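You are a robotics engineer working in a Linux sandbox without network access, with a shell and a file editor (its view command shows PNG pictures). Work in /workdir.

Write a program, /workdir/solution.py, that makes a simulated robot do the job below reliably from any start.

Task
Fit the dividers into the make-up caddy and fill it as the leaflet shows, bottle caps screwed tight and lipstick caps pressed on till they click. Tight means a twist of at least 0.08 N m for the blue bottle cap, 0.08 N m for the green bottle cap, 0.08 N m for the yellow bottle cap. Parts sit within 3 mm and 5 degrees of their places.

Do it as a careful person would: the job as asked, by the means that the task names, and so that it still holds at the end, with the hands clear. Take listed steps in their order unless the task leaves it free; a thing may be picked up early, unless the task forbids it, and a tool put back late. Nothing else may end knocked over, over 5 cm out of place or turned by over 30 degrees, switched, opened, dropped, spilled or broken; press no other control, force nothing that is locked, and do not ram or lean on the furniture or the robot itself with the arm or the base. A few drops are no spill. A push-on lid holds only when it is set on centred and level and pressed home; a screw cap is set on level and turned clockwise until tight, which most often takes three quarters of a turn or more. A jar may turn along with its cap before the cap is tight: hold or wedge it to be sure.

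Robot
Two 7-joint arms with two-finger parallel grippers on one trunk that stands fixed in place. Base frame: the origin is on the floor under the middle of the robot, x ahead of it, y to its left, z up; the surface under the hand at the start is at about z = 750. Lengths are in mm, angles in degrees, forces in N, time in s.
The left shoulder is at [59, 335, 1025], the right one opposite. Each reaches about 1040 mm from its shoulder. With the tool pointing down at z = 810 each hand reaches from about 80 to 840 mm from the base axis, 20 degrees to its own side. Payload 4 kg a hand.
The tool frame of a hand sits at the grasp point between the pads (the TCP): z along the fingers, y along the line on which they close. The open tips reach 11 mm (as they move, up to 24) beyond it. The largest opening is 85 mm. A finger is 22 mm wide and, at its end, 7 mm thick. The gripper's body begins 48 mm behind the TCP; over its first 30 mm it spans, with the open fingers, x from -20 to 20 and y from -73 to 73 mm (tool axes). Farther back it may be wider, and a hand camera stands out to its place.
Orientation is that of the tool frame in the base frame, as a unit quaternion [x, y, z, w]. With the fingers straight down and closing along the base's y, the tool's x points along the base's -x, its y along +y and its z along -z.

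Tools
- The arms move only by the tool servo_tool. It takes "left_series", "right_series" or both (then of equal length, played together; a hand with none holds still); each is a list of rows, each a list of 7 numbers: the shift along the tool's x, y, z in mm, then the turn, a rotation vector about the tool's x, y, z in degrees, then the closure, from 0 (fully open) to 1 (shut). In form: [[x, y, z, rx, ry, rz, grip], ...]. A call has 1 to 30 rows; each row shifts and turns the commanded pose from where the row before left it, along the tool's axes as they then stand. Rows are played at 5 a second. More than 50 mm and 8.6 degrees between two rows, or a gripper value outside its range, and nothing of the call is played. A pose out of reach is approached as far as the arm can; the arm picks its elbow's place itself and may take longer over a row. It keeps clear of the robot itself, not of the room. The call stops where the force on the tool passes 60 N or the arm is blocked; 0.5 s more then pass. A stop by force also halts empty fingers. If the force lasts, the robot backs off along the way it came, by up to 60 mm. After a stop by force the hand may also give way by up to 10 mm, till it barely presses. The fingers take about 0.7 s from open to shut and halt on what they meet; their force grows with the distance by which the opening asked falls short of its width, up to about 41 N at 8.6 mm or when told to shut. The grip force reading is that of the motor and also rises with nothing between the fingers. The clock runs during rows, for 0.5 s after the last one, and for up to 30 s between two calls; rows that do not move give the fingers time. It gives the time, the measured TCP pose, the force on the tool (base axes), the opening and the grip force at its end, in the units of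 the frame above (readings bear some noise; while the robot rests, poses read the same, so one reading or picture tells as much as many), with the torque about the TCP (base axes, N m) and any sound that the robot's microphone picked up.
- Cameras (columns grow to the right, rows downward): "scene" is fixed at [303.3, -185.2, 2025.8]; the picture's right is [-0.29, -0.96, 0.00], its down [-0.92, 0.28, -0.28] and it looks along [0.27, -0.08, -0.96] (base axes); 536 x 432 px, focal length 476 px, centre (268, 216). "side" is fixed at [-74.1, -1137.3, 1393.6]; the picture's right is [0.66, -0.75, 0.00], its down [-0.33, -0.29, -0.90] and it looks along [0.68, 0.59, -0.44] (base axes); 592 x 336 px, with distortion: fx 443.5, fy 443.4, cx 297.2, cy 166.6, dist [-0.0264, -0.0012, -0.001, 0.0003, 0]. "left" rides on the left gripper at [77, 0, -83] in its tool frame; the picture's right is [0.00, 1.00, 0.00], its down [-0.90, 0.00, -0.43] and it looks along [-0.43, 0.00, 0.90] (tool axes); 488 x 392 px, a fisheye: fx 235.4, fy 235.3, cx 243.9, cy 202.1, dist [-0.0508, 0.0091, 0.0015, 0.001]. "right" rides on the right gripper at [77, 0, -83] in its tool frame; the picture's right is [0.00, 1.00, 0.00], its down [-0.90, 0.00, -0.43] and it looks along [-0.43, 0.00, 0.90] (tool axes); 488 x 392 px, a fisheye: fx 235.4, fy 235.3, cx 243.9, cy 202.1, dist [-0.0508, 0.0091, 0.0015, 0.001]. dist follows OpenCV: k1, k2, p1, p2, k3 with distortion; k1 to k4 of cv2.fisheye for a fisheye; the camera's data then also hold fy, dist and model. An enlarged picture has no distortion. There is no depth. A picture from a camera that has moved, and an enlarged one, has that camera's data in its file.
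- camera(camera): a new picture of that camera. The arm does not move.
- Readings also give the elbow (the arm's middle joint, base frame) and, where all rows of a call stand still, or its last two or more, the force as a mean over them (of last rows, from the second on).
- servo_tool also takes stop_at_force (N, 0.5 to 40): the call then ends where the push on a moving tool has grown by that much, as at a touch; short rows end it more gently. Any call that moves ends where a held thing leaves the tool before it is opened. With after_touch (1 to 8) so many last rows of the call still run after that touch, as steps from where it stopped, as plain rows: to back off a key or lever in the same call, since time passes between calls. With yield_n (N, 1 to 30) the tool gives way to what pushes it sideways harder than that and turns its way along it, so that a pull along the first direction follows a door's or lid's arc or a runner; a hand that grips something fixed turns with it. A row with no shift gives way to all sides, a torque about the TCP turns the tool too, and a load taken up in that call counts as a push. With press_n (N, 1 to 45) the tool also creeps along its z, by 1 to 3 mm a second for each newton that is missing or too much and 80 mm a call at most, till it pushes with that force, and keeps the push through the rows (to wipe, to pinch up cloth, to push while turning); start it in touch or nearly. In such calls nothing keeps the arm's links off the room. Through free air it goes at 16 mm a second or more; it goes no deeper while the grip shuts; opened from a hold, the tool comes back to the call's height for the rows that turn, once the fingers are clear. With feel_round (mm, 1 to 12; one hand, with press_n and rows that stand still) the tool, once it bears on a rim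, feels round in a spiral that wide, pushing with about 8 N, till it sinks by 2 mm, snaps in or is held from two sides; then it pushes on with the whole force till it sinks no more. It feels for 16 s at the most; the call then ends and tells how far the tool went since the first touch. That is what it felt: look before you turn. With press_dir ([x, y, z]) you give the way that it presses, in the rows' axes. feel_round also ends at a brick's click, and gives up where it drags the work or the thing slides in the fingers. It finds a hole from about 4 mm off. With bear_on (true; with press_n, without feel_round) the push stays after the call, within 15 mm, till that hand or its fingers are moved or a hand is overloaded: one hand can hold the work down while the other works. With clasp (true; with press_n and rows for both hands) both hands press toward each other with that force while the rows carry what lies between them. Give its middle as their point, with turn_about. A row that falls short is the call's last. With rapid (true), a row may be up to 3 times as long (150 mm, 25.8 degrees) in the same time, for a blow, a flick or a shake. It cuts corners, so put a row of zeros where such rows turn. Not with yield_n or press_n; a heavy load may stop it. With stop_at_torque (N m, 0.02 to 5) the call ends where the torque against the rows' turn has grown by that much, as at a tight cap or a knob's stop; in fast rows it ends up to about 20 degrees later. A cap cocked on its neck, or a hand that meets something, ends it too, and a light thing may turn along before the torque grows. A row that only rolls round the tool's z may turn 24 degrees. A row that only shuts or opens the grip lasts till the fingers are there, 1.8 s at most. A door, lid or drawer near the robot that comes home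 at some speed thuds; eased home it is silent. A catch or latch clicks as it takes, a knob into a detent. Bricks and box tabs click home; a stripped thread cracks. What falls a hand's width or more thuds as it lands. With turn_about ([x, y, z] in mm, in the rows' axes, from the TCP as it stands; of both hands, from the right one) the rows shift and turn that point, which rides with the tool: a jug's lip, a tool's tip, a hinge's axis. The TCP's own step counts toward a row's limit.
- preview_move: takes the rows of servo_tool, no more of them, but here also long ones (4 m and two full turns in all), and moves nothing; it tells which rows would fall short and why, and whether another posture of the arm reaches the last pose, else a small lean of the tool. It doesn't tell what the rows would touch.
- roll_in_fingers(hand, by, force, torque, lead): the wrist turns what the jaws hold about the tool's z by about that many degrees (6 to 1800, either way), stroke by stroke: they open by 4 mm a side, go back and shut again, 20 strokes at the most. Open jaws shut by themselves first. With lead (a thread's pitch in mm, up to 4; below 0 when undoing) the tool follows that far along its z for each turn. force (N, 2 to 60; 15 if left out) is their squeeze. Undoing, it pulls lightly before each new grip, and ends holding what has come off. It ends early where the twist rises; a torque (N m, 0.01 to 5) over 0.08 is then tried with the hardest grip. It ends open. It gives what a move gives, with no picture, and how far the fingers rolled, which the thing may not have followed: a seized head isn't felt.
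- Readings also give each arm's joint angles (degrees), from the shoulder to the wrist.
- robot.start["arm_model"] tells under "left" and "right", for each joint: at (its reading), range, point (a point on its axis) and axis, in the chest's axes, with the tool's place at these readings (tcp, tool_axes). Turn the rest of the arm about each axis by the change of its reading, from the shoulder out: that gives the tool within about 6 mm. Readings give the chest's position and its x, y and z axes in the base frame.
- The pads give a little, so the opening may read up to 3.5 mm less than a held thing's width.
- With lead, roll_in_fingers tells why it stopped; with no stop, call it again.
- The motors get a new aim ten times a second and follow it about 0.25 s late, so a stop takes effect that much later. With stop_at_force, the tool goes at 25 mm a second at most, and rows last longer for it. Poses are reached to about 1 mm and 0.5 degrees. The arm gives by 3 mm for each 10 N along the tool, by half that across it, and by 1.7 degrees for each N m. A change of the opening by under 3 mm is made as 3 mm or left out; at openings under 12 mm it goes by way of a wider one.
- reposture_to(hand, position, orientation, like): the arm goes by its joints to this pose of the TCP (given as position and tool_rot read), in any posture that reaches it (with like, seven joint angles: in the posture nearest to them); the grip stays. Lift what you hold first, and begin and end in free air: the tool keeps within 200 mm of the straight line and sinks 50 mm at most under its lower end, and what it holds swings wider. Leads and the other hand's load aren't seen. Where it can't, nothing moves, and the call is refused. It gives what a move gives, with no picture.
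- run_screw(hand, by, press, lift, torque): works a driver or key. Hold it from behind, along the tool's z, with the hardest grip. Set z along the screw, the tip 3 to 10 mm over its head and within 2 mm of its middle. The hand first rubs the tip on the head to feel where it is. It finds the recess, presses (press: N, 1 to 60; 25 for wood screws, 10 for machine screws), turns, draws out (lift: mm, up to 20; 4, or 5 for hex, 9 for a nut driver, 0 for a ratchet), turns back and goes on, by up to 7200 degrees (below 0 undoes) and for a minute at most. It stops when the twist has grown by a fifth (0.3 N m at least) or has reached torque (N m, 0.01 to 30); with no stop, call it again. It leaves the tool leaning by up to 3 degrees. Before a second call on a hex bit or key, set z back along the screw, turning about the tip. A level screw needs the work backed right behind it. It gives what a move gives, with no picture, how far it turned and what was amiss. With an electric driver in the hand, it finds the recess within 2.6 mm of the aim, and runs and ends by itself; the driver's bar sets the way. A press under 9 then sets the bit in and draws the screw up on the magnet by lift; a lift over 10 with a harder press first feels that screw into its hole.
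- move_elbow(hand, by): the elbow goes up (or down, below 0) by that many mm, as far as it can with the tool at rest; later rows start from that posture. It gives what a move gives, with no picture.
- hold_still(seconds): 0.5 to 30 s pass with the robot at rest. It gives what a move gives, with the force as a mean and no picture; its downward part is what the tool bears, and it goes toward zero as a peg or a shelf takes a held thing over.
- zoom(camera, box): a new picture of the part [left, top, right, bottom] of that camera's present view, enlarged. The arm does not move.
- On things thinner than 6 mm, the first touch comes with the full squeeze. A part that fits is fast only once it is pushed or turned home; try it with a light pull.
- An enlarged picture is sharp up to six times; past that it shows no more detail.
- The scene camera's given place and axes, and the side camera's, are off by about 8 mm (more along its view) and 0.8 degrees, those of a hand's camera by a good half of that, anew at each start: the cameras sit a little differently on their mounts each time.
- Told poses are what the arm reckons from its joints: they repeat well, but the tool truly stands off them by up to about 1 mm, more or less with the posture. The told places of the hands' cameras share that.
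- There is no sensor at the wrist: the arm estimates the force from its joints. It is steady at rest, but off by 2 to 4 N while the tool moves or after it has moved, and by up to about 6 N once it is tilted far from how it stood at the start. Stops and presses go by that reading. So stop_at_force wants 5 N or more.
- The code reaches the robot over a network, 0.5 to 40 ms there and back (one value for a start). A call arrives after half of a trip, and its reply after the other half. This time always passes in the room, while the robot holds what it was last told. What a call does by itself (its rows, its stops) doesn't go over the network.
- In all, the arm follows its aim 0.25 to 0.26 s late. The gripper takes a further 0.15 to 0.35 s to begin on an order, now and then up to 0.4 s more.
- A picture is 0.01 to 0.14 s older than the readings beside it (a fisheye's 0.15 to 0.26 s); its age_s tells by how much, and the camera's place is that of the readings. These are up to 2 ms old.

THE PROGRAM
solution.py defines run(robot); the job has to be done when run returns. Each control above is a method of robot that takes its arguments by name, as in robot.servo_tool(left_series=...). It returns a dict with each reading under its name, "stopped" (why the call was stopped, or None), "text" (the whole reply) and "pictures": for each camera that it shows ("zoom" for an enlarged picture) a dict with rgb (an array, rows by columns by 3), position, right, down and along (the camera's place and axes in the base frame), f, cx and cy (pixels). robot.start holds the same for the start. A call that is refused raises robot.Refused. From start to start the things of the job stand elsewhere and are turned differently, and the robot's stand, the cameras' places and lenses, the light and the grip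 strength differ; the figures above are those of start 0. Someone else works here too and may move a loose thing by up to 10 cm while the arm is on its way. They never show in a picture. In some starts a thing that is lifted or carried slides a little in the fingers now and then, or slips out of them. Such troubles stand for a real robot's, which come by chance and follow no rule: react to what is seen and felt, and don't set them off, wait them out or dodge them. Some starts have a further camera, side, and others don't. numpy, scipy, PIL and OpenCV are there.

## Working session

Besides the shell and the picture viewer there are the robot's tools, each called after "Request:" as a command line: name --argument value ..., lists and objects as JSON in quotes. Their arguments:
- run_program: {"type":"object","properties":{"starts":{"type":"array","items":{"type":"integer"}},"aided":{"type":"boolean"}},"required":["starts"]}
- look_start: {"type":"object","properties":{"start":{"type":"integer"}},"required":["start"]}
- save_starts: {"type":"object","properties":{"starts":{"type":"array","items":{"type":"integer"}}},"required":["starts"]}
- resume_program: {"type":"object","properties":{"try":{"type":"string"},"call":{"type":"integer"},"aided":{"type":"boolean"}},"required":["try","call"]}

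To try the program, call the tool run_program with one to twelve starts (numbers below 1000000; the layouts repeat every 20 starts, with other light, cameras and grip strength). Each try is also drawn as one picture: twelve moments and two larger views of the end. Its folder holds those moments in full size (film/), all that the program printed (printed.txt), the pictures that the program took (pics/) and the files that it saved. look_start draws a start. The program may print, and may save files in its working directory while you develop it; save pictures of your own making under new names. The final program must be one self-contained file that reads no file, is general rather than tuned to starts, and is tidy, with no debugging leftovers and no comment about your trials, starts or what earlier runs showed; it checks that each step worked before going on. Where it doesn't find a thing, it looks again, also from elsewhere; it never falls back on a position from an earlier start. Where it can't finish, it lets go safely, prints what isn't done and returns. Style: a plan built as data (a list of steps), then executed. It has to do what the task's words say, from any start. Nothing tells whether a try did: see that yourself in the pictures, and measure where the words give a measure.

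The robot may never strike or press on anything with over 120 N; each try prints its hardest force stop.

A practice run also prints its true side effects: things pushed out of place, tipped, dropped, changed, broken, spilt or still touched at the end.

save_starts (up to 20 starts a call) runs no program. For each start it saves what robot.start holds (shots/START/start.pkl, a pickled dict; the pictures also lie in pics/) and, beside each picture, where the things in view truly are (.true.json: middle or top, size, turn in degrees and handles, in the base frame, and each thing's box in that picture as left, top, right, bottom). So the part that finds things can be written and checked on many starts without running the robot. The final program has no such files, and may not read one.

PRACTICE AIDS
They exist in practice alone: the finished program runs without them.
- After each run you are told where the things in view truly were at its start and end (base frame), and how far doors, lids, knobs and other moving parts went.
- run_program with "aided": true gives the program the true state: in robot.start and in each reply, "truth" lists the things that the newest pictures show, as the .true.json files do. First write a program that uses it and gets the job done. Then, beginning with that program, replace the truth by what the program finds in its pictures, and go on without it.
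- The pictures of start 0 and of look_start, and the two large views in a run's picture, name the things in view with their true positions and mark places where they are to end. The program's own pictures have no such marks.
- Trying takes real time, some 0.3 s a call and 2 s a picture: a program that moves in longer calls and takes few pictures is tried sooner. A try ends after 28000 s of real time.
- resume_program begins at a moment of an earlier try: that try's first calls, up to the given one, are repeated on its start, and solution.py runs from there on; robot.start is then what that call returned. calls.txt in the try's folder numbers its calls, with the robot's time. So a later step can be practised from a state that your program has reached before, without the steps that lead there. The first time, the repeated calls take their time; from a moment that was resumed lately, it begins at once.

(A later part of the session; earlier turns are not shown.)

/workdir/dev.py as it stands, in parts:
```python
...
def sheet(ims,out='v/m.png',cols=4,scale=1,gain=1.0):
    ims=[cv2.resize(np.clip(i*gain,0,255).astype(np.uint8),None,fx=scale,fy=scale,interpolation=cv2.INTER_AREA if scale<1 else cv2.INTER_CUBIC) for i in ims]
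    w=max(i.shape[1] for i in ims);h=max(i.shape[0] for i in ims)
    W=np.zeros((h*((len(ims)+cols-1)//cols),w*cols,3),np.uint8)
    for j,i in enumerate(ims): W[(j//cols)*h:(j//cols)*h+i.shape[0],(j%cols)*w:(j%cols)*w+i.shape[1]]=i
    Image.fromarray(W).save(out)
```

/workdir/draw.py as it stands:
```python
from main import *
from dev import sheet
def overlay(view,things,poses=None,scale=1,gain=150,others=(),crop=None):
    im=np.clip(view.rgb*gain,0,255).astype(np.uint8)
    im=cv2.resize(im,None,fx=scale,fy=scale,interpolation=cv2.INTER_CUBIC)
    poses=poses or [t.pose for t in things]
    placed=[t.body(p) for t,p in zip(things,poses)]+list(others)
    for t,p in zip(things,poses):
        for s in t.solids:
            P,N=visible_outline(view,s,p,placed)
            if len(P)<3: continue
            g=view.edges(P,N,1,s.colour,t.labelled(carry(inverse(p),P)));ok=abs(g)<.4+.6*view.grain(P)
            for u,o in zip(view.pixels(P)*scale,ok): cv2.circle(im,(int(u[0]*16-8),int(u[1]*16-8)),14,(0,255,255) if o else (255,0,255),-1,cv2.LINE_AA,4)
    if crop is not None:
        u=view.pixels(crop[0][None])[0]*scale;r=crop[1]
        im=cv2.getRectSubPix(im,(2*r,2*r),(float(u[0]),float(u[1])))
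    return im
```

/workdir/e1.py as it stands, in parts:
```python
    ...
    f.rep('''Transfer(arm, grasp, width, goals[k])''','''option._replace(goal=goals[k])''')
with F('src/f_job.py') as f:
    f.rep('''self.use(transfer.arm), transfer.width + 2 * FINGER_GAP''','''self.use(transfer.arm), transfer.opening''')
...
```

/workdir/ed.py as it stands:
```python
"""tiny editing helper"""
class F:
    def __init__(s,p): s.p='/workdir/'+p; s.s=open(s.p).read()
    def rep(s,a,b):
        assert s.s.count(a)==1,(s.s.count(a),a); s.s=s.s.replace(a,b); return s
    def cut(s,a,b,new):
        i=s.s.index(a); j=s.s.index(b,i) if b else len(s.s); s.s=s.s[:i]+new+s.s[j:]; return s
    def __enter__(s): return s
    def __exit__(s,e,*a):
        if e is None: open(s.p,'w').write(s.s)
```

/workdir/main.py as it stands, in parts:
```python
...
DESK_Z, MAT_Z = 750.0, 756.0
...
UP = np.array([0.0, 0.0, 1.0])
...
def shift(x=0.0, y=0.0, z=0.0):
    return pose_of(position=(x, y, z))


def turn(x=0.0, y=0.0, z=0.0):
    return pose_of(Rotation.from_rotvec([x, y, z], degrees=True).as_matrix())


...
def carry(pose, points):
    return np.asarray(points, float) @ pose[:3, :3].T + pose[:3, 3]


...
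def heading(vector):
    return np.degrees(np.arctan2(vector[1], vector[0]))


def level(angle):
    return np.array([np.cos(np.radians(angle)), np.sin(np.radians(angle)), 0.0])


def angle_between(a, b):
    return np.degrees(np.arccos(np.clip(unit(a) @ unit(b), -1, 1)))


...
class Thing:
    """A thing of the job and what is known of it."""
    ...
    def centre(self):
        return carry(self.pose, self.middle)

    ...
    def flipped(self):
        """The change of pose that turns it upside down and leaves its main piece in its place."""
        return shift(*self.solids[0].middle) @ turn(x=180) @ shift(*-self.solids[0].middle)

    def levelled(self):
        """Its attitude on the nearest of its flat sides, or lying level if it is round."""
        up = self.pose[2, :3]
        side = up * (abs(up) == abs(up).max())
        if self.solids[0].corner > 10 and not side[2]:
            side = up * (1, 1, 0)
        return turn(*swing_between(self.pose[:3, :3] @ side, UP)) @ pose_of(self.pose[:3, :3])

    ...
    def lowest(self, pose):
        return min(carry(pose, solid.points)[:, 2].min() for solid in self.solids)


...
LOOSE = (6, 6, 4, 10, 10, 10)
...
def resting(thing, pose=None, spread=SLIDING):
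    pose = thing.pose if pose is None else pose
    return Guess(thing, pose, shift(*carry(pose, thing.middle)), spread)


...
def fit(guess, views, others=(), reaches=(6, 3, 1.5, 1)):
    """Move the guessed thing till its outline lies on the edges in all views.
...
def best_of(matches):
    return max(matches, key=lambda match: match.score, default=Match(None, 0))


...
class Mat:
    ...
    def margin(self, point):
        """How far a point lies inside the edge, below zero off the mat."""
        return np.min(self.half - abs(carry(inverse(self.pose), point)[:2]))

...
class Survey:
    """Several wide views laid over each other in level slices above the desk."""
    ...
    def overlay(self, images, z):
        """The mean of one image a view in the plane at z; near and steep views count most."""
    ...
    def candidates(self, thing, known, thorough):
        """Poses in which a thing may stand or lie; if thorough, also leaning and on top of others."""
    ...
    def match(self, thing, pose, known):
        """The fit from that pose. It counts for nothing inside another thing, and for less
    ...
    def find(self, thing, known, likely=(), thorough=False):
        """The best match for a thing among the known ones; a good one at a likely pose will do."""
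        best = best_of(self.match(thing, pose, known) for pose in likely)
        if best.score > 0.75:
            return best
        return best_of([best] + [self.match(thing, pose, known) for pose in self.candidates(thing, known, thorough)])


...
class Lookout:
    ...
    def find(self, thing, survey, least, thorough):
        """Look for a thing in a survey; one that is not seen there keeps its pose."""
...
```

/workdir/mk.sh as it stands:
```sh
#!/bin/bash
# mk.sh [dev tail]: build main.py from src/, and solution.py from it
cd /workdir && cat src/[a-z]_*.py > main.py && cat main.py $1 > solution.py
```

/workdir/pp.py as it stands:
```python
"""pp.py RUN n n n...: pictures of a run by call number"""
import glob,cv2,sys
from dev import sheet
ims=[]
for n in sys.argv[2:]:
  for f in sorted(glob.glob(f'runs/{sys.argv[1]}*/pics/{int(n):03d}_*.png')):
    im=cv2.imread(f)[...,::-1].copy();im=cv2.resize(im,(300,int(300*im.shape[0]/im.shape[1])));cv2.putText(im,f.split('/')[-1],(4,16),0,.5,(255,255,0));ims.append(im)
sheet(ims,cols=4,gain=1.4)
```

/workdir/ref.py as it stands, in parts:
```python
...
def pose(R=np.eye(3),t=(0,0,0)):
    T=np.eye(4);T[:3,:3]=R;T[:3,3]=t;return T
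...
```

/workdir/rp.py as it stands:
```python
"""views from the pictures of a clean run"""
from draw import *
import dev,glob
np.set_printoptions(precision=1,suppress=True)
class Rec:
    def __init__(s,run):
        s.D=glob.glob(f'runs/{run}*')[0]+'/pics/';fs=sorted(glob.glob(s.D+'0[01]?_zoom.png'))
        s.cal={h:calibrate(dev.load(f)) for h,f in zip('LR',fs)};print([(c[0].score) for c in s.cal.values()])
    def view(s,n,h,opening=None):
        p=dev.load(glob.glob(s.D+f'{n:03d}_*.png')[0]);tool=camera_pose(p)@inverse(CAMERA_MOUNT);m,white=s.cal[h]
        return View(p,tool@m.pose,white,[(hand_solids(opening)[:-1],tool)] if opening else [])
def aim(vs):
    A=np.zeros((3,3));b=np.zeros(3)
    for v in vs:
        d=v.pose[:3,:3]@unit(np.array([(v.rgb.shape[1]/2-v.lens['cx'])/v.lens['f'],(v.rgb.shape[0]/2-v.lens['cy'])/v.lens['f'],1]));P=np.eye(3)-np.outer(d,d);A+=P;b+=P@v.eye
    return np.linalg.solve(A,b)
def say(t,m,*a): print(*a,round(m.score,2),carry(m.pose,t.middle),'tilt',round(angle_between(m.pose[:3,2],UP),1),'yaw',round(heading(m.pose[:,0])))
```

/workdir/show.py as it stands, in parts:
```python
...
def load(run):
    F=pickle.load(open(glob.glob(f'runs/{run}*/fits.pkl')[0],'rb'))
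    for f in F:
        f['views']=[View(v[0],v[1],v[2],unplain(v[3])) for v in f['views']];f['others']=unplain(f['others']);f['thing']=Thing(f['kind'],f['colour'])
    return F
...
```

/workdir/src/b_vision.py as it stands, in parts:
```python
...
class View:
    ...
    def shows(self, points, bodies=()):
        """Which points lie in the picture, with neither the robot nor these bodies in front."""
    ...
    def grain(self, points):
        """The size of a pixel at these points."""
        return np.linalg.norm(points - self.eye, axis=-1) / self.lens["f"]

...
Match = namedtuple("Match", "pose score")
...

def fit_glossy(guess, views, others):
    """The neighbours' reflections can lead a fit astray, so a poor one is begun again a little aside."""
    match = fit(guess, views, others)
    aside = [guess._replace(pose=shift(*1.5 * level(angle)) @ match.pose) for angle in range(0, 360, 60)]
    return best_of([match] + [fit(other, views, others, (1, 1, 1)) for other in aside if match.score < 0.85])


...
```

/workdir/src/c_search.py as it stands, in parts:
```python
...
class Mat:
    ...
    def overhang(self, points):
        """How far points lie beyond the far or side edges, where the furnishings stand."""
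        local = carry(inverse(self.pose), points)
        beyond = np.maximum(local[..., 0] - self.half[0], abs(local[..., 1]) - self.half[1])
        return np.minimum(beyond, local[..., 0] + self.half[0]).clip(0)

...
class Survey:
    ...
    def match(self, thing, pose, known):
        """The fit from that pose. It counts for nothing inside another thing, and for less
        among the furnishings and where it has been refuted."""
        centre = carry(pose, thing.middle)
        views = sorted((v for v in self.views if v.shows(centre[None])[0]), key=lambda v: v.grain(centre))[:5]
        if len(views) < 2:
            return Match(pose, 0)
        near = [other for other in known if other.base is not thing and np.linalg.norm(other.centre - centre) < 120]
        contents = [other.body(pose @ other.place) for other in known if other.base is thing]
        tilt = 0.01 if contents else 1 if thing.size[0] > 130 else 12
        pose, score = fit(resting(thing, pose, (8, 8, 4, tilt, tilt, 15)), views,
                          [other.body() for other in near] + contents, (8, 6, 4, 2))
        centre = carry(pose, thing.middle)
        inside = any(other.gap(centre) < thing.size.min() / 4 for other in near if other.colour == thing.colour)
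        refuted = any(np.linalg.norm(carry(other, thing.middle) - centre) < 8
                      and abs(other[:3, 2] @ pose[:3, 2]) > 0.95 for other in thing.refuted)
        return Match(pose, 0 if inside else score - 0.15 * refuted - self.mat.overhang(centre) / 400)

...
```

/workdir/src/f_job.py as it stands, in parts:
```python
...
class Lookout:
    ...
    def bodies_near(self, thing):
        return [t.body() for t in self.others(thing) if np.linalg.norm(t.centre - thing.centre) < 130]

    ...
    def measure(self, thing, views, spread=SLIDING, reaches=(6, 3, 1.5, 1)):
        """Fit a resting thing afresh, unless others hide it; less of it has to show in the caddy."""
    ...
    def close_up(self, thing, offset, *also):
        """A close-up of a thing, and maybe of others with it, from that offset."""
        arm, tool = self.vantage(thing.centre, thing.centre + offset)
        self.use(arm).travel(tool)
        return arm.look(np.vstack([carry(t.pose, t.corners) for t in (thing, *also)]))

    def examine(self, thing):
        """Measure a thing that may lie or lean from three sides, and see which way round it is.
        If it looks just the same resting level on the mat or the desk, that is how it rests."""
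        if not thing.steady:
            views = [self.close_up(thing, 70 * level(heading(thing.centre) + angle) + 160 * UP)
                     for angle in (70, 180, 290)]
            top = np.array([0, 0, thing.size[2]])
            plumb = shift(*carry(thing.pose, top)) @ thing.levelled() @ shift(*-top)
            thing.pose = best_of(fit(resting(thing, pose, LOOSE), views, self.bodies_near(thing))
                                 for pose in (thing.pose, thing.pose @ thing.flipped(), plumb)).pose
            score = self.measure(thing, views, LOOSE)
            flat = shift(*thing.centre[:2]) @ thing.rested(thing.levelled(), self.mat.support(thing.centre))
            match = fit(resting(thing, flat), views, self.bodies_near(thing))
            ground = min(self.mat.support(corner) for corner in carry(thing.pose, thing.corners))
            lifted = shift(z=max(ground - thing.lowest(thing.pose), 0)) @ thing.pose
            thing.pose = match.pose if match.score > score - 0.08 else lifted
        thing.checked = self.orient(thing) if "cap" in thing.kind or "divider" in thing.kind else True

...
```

View /workdir/v/m.png

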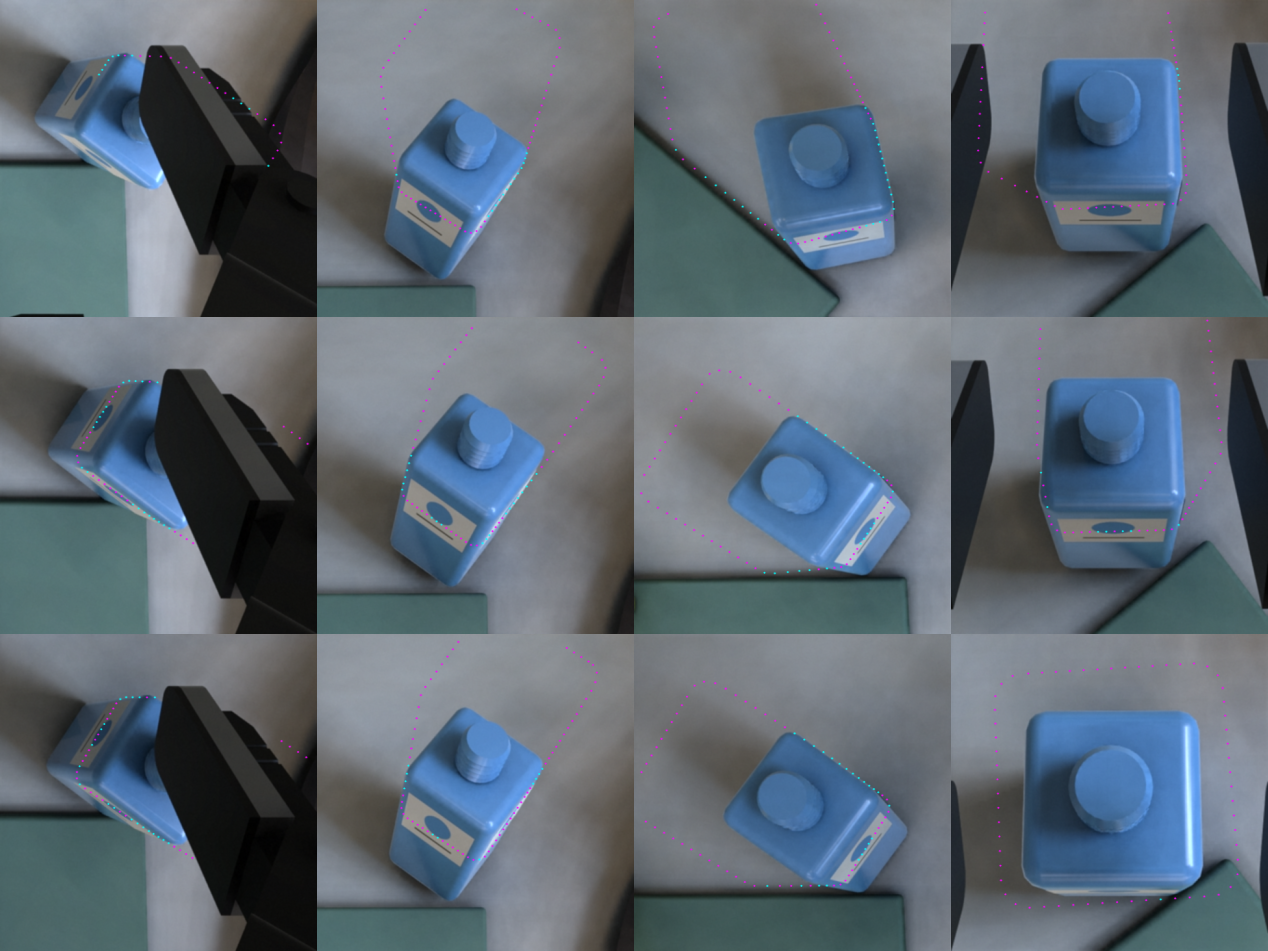

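```bash
cd /workdir; cat > t17.py <<'EOF'
from rp import *
R=Rec('036_start107');t=Thing('bottle','blue');ims=[]
for ns,op in (((184,188,191,195),85),((212,215,218,222),85),((706,709,712,716),85)):
    vs=[R.view(n,'R',op) for n in ns[:3]];last=R.view(ns[3],'R',45)
    m=fit(resting(t,shift(870,-310,752)@turn(z=53),LOOSE),vs);say(t,m,'loose')
    m=fit(resting(t,m.pose,LOOSE),vs);say(t,m,'loose')
    g=fit(resting(t,m.pose),[last]);say(t,g,'  take')
    a=fit(resting(t,m.pose,LOOSE),vs+[last]);say(t,a,'  all')
    ims+=[overlay(v,[t],[m.pose],gain=170) for v in vs]+[overlay(last,[t],[g.pose],gain=170)]
sheet(ims,cols=4,scale=.65)
EOF
python3 t17.py
```

```text
[np.float64(0.984375), np.float64(0.9921875)]
loose 0.94 [ 869.  -309.9  788.5] tilt 10.8 yaw 53
loose 0.94 [ 869.  -309.9  788.5] tilt 10.8 yaw 53
  take 1.0 [ 869.6 -309.7  788.5] tilt 10.8 yaw 53
  all 0.96 [ 869.1 -309.9  788.9] tilt 10.8 yaw 53
loose 0.95 [ 868.9 -310.   788.9] tilt 10.7 yaw 53
loose 0.95 [ 868.9 -310.   788.9] tilt 10.7 yaw 53
  take 1.0 [ 869.5 -309.8  788.9] tilt 10.7 yaw 53
  all 0.96 [ 869.  -310.   789.1] tilt 10.7 yaw 53
loose 0.95 [ 869.  -310.4  788.8] tilt 10.7 yaw 53
loose 0.95 [ 869.  -310.4  788.8] tilt 10.7 yaw 53
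  take 1.0 [ 869.1 -310.1  788.8] tilt 10.7 yaw 53
  all 0.96 [ 869.1 -310.4  789. ] tilt 10.7 yaw 53
```

View /workdir/v/m.png

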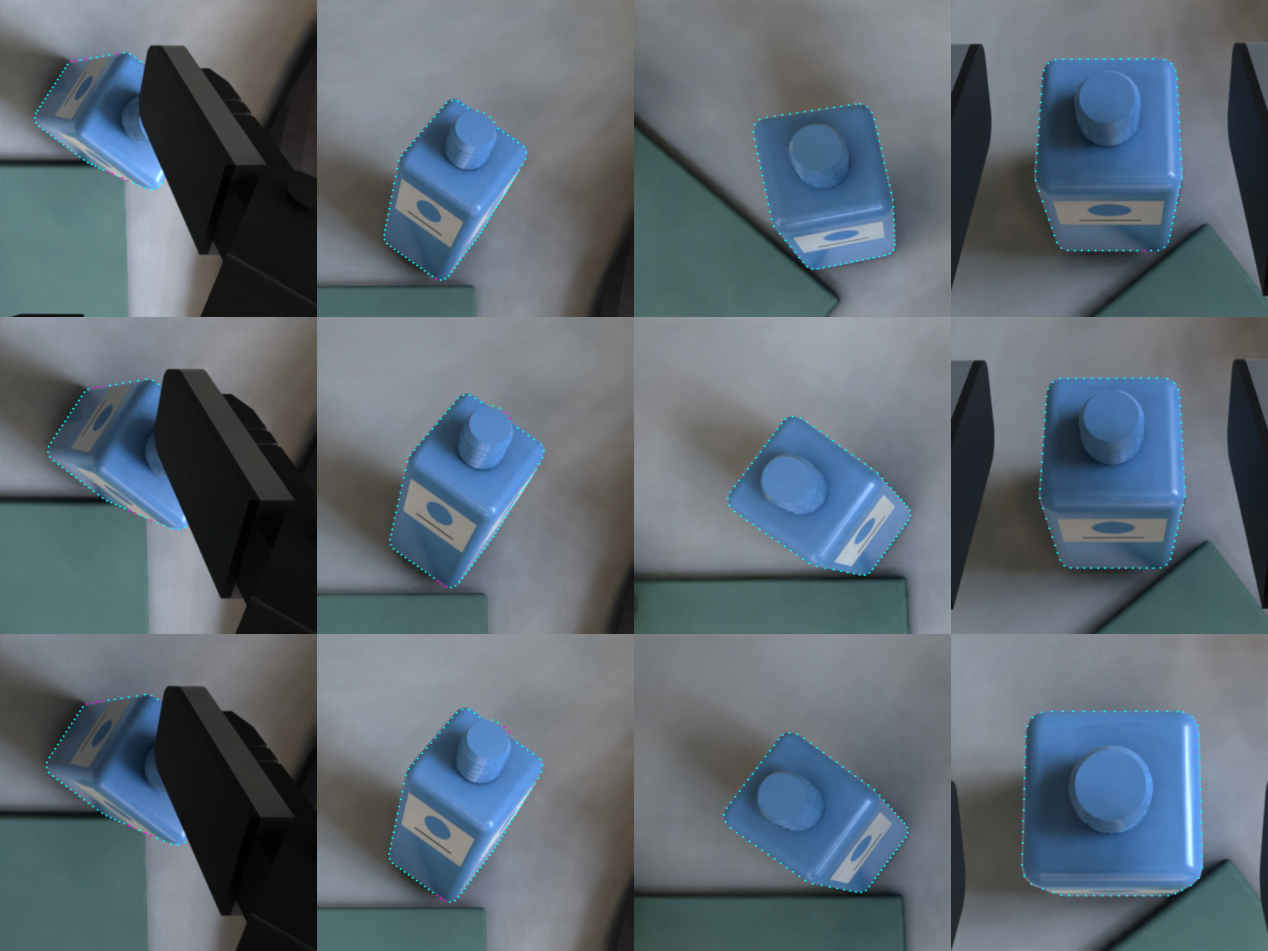

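```bash
cd /workdir; ls runs/036_start107/pics | grep png | head -16 | tr '\n' ' '; cat > t18.py <<'EOF'
from rp import *
R=Rec('036_start107');t=Thing('bottle','blue');ims=[]
fs=sorted(glob.glob(R.D+'0[1-4]?_[lr]*.png'))[:8]
W=[R.view(int(f.split('/')[-1][:3]),f.split('_')[-1][0].upper(),85) for f in fs]
S=Survey(W);mat=S.mat;print(mat.pose[:3,3],heading(mat.pose[:,0]),mat.half)
m=S.find(t,[]);say(t,m,'survey');t.pose=m.pose
vs=[R.view(n,'R',85) for n in (184,188,191)];last=R.view(195,'R',45)
top=np.array([0,0,t.size[2]]);plumb=shift(*carry(t.pose,top))@t.levelled()@shift(*-top)
ms=[fit(resting(t,p,LOOSE),vs) for p in (t.pose,t.pose@t.flipped(),plumb)]
for m in ms: say(t,m,'  start')
t.pose=best_of(ms).pose;m=fit(resting(t,None,LOOSE),vs);say(t,m,'loose');t.pose=m.pose
print([round(mat.margin(c)) for c in carry(t.pose,t.corners)],t.lowest(t.pose))
say(t,fit(resting(t),[last]),'take')
EOF
python3 t18.py
```

```text
000_left.png 000_right.png 000_scene.png 000_side.png 005_zoom.png 010_zoom.png 014_right.png 017_right.png 022_left.png 026_left.png 030_left.png 033_left.png 038_right.png 042_right.png 050_zoom.png 059_zoom.png [np.float64(0.984375), np.float64(0.9921875)]
[682.5  25.5 756. ] 0.0 [160.5 349.5]
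survey 0.65 [ 867.6 -310.3  791.1] tilt 9.4 yaw 51
  start 0.94 [ 869.  -309.9  788.6] tilt 10.8 yaw 53
  start 0.96 [ 867.4 -308.7  777.8] tilt 169.2 yaw 53
  start 0.79 [ 869.4 -310.2  788.6] tilt 9.8 yaw 53
loose 0.96 [ 867.4 -308.7  777.7] tilt 169.2 yaw 53
[-7, 4, -33, -22, -27, -16, -53, -42] 740.5368351298721
take 1.0 [ 867.9 -308.5  777.7] tilt 169.2 yaw 53
```

```bash
cd /workdir; cat > pl.sh <<'EOF'
#!/bin/bash
ls /workdir/runs/$1*/pics/*.png | xargs -n1 basename | sed 's/.png//; s/_zoom/z/; s/_left/L/; s/_right/R/' | sort -n | awk -v a=${2:-0} -v b=${3:-9999} '{n=$0+0} n>=a&&n<=b' | tr '\n' ' '; echo
EOF
chmod +x pl.sh; ./pl.sh 036_start104 120 480; ./pl.sh 036_start109 150 900
```

```text
122z 123z 132z 135z 141z 146z 157L 160L 163L 166z 170z 173z 177z 183z 191z 192z 195z 196z 206z 209z 214z 226R 229R 233R 236z 239z 242z 247z 253R 256R 259R 263z 266z 269z 273z 280R 283R 286R 289z 292z 296z 300z 307z 316z 319z 322z 327z 334z 343z 350z 351z 354z 355z 366z 369z 372z 375z 378z 381z 390z 398z 401z 405z 408z 415z 424z 431z 432z 435z 436z 444z 447z 453z 460z 461z 464z 465z 474z 477z 
150z 154z 157z 158z 161z 164z 165z 169z 181z 184z 190z 202R 205R 208R 212z 215z 218z 223z 230z 231z 234z 235z 246z 249z 253z 260z 261z 264z 265z 276z 279z 282z 290z 291z 294z 295z 304z 307z 310z 316z 323z 324z 327z 328z 403z 406z 411z 423z 426z 429z 436z 443z 444z 447z 448z 512z 515z 519z 531z 534z 538z 543z 550z 551z 554z 555z 616z 619z 623z 635z 638z 642z 649z 650z 653z 654z 665z 668z 671z 678z 679z 682z 683z 691z 694z 698z 708L 711L 714L 719R 722R 726L 729L 732L 736L 740R 743R 746R 749R 753L 756L 759L 762L 765L 769z 772z 777z 782R 785R 788R 791R 794R 798L 801L 804L 808L 812R 815R 818R 821R 825L 828L 831L 834L 837L 840z 844z 847z 851z 858z 859z 862z 863z 871z 874z 878z 882z 890z 891z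 894z 895z 
```

```bash
cd /workdir; python3 pp.py 036_start104 226 236 239 242 247 263 273 300; cp v/m.png v/a.png; python3 pp.py 036_start109 708 714 762 769 772 777 840 851; python3 -c "
import cv2,numpy as np
cv2.imwrite('v/m.png',np.vstack([cv2.imread('v/a.png'),cv2.imread('v/m.png')]))"
```

```text
(no output)
```

View /workdir/v/m.png

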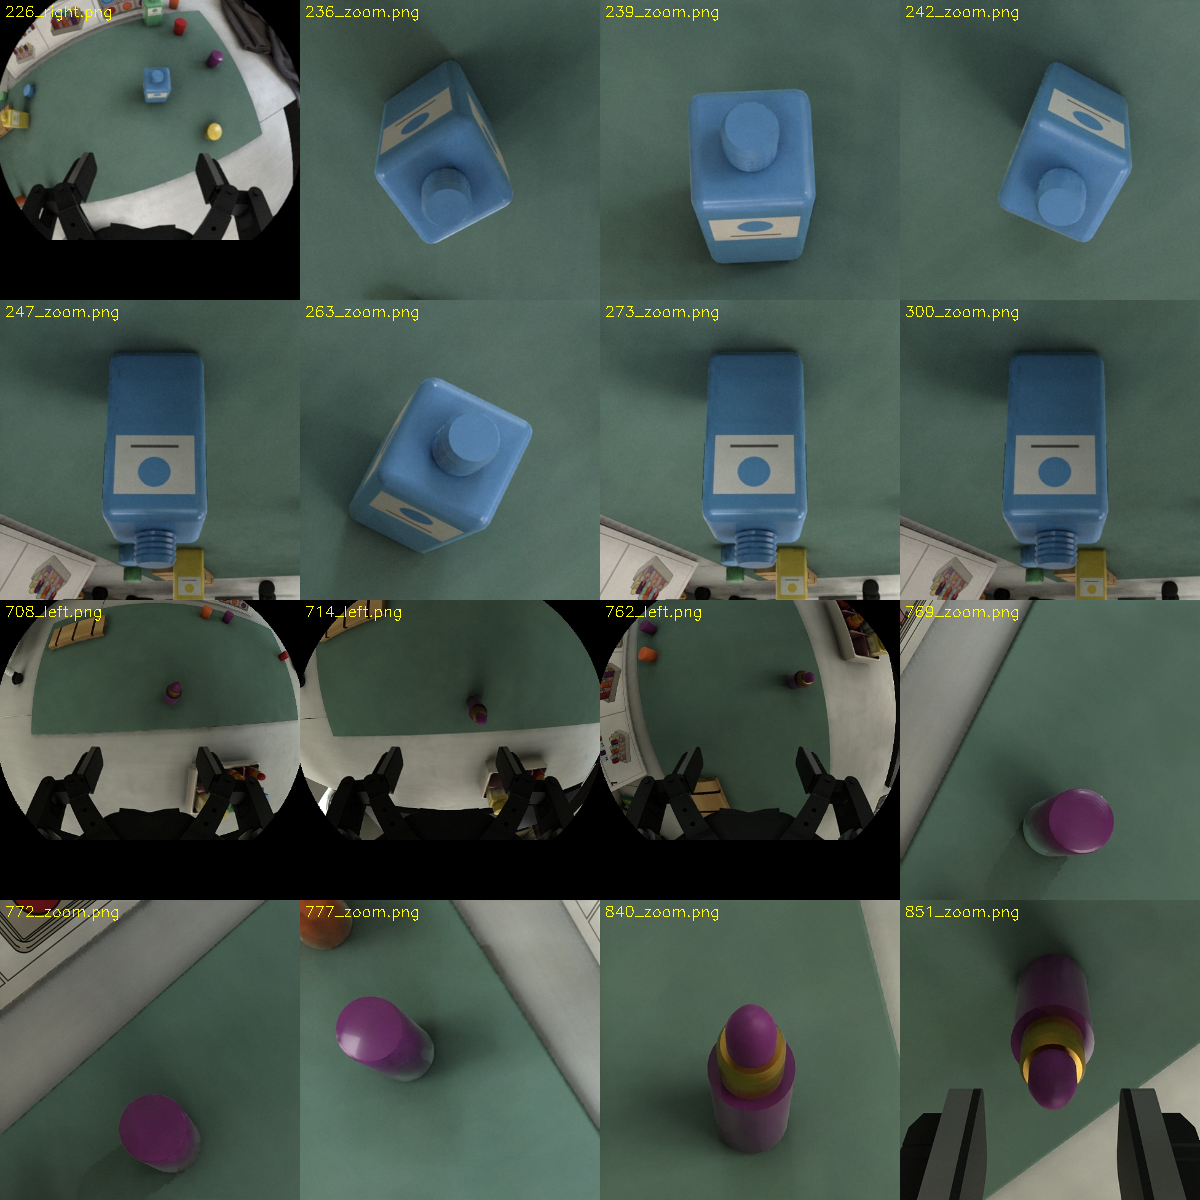

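```bash
cd /workdir; python3 - <<'EOF'
from ed import F
with F('src/f_job.py') as f:
    f.cut('''            views = [self.close_up(thing, 70 * level(heading(thing.centre) + angle)''','''            score = self.measure(thing, views, LOOSE)''',
'''            ahead = heading(thing.centre) + 25 * np.sin(self.searches)
            views = [self.close_up(thing, 70 * level(ahead + angle) + 160 * UP) for angle in (70, 180, 290)]
            top = np.array([0, 0, thing.size[2]])
            plumb = shift(*carry(thing.pose, top)) @ thing.levelled() @ shift(*-top)
            thing.pose = best_of(above_desk(thing, fit(resting(thing, pose, LOOSE), views, self.bodies_near(thing)))
                                 for pose in (thing.pose, plumb, thing.pose @ thing.flipped())).pose
''')
with F('src/b_vision.py') as f:
    f.rep('''def fit_glossy(''','''def above_desk(thing, match):
    """That match, marked down by how far it sinks the thing into the desk."""
    return Match(match.pose, match.score - max(DESK_Z - 1.5 - thing.lowest(match.pose), 0) / 10)


def fit_glossy(''')
EOF
./mk.sh; cat > t19.py <<'EOF'
from rp import *
R=Rec('036_start109');t=Thing('lipstick','purple');ims=[]
def wide(a,b):
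    fs=[f for f in sorted(glob.glob(R.D+'*_[lr]*.png')) if a<=int(f.split('/')[-1][:3])<=b]
    return [R.view(int(f.split('/')[-1][:3]),f.split('_')[-1][0].upper(),85) for f in fs]
mat=Survey(wide(11,45)).mat
cap=Thing('lipstick cap','purple');cap.pose=shift(752,-67,756)
for a,b in ((708,714),(708,756),(759,765),(782,788),(782,828)):
    W=wide(a,b);S=Survey(W,mat);print(a,b,len(W))
    ms=sorted((S.match(t,p,[cap]) for p in S.candidates(t,[cap],True)),key=lambda m:-m.score)
    for m in ms[:3]: say(t,m,'  ',round(t.lowest(m.pose)))
    m=S.match(t,shift(524,98,756),[cap]);say(t,m,'   true')
    if a==708 and b==714: ims+=[overlay(v,[t],[m.pose],gain=220,scale=4,crop=(carry(m.pose,t.middle),150)) for v in W]
m=S.match(cap,cap.pose,[]);say(cap,m,'cap')
ims+=[overlay(v,[cap],[m.pose],gain=220,scale=4,crop=(carry(m.pose,cap.middle),150)) for v in sorted((v for v in W if v.shows(cap.centre[None])[0]),key=lambda v:v.grain(cap.centre))[:5]]
sheet(ims,cols=4)
EOF
python3 t19.py
```

```text
[np.float64(1.0), np.float64(1.0)]
708 714 3
   754 0.43 [523.1  97.2 789.4] tilt 1.4 yaw -2
   754 0.42 [523.1  97.3 789.5] tilt 1.5 yaw 0
   760 0.28 [522.4  97.3 796.8] tilt 7.3 yaw 65
   true 0.45 [523.1  97.3 789.4] tilt 1.4 yaw 1
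708 756 15
   755 0.58 [523.   97.2 790.7] tilt 0.5 yaw 0
   789 0.17 [524.   86.5 826.2] tilt 18.9 yaw 58
   789 0.17 [523.9  86.7 826.2] tilt 18.7 yaw -66
   true 0.59 [523.1  97.2 790.7] tilt 0.5 yaw 2
759 765 3
   750 0.65 [771.2 -86.6 762.1] tilt 93.3 yaw 47
   754 0.53 [523.1  96.8 789.5] tilt 1.4 yaw -6
   754 0.53 [523.   96.7 790. ] tilt 1.1 yaw 58
   true 0.52 [523.1  96.8 789.6] tilt 1.1 yaw -11
782 788 3
   762 0.14 [748.4 -68.1 798.8] tilt 6.7 yaw -117
   762 0.13 [748.5 -67.9 798.4] tilt 7.6 yaw -177
   761 0.13 [748.9 -67.9 798.2] tilt 10.0 yaw -57
   true 0 [524.   98.  791.5] tilt 0.0 yaw 0
782 828 15
   755 0.67 [522.6  96.7 790.7] tilt 0.2 yaw -1
   755 0.66 [522.4  96.8 791.1] tilt 0.8 yaw -58
   752 0.26 [541.7 116.3 763.7] tilt 90.1 yaw 135
   true 0.69 [522.5  96.7 790.9] tilt 0.2 yaw -6
cap 0.71 [753.7 -66.1 773.6] tilt 6.4 yaw 10
```

View /workdir/v/m.png

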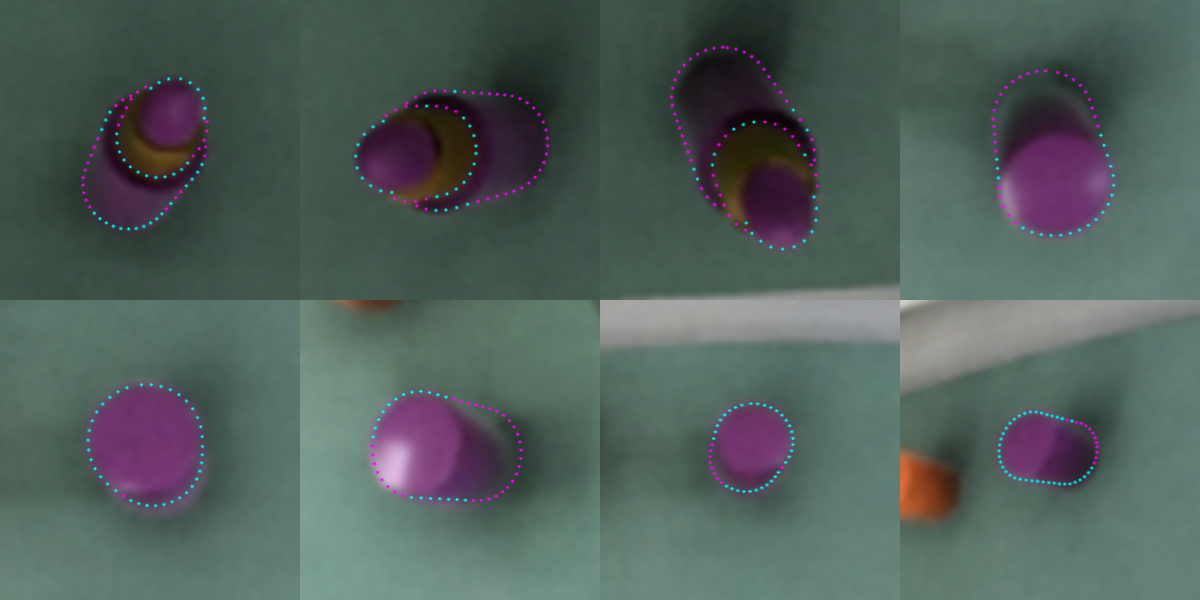

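```bash
cd /workdir; python3 - <<'EOF'
from ed import F
with F('src/c_search.py') as f:
    f.rep('''and for less
        among the furnishings and where it has been refuted."""''','''and for less
        among the furnishings, where it is only seen aslant and where it has been refuted."""''')
    f.rep('''        return Match(pose, 0 if inside else score - 0.15 * refuted - self.mat.overhang(centre) / 400)''',
'''        aslant = max(min(angle_between(view.eye - centre, UP) for view in views) - 42, 0)
        return Match(pose, 0 if inside else score - 0.15 * refuted - self.mat.overhang(centre) / 400 - aslant / 50)''')
EOF
./mk.sh; python3 t19.py | sed -n '12,16p'; cat > t20.py <<'EOF'
from rp import *
import pickle
# steepest survey view for every thing at the start of recent runs
for run in ('036_start107','036_start112','036_start117','035_start45','035_start48','036_start111','036_start104'):
    D=glob.glob(f'runs/{run}*')[0]+'/pics/';fs=sorted(glob.glob(D+'0[1-4]?_[lr]*.png'))[:8]
    eyes=np.array([dev.load(f)['position'] for f in fs])
    P={'036_start107':(870,-310),'036_start112':(870,-257),'036_start117':(728,-392),'035_start45':(531,-488),'035_start48':(568,-393),'036_start111':(674,364),'036_start104':(826,-344)}[run]
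    print(run,min(angle_between(e-np.r_[P,770],UP) for e in eyes).round())
R=Rec('036_start107');t=Thing('bottle','blue');t.pose=shift(868,-310,752)@turn(z=53)
vs=[R.view(n,'R',85) for n in (184,188,191)]
for p in (t.pose,t.pose@t.flipped()): say(t,above_desk(t,fit(resting(t,p,LOOSE),vs)))
EOF
python3 t20.py
```

```text
759 765 3
   754 0.53 [523.1  96.8 789.5] tilt 1.4 yaw -6
   754 0.53 [523.   96.7 790. ] tilt 1.1 yaw 58
   754 0.51 [523.   96.7 789.9] tilt 1.1 yaw -5
   true 0.52 [523.1  96.8 789.6] tilt 1.1 yaw -11
036_start107 32.0
036_start112 33.0
036_start117 20.0
035_start45 28.0
035_start48 30.0
036_start111 26.0
036_start104 30.0
[np.float64(0.984375), np.float64(0.9921875)]
0.94 [ 869.  -309.9  788.5] tilt 10.7 yaw 53
0.16 [ 867.4 -308.7  777.7] tilt 169.2 yaw 53
```

```bash
cd /workdir; python3 - <<'EOF'
from ed import F
with F('src/f_job.py') as f:
    f.rep('''            thing.pose = best_of(above_desk(thing, fit(resting(thing, pose, LOOSE), views, self.bodies_near(thing)))
                                 for pose in (thing.pose, plumb, thing.pose @ thing.flipped())).pose
''','''            matches = [above_desk(thing, fit(resting(thing, pose, LOOSE), views, self.bodies_near(thing)))
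                       for pose in (thing.pose, plumb, thing.pose @ thing.flipped())]
            thing.pose = max(matches, key=lambda match: match.score - 0.08 * (match is matches[-1])).pose
''')
EOF
./mk.sh; python3 -m py_compile solution.py; awk 'length>120' solution.py; grep -n "def examine" -A22 solution.py
```

```text
1246:    def examine(self, thing):
1247-        """Measure a thing that may lie or lean from three sides, and see which way round it is.
1248-        If it looks just the same resting level on the mat or the desk, that is how it rests."""
1249-        if not thing.steady:
1250-            ahead = heading(thing.centre) + 25 * np.sin(self.searches)
1251-            views = [self.close_up(thing, 70 * level(ahead + angle) + 160 * UP) for angle in (70, 180, 290)]
1252-            top = np.array([0, 0, thing.size[2]])
1253-            plumb = shift(*carry(thing.pose, top)) @ thing.levelled() @ shift(*-top)
1254-            matches = [above_desk(thing, fit(resting(thing, pose, LOOSE), views, self.bodies_near(thing)))
1255-                       for pose in (thing.pose, plumb, thing.pose @ thing.flipped())]
1256-            thing.pose = max(matches, key=lambda match: match.score - 0.08 * (match is matches[-1])).pose
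1257-            score = self.measure(thing, views, LOOSE)
1258-            flat = shift(*thing.centre[:2]) @ thing.rested(thing.levelled(), self.mat.support(thing.centre))
1259-            match = fit(resting(thing, flat), views, self.bodies_near(thing))
1260-            ground = min(self.mat.support(corner) for corner in carry(thing.pose, thing.corners))
1261-            lifted = shift(z=max(ground - thing.lowest(thing.pose), 0)) @ thing.pose
1262-            thing.pose = match.pose if match.score > score - 0.08 else lifted
1263-        thing.checked = self.orient(thing) if "cap" in thing.kind or "divider" in thing.kind else True
1264-
1265-    def orient(self, thing):
1266-        """Find out which way round a caddy, a divider or a cap is, by facing its marks. Returns whether they show."""
1267-        facing = thing.pose[:3, 1 if "divider" in thing.kind else 2]
1268-        facing = facing * (1, 1, 0) * np.sign(facing @ ((WORK_X, 0, 2000) - thing.centre))
```

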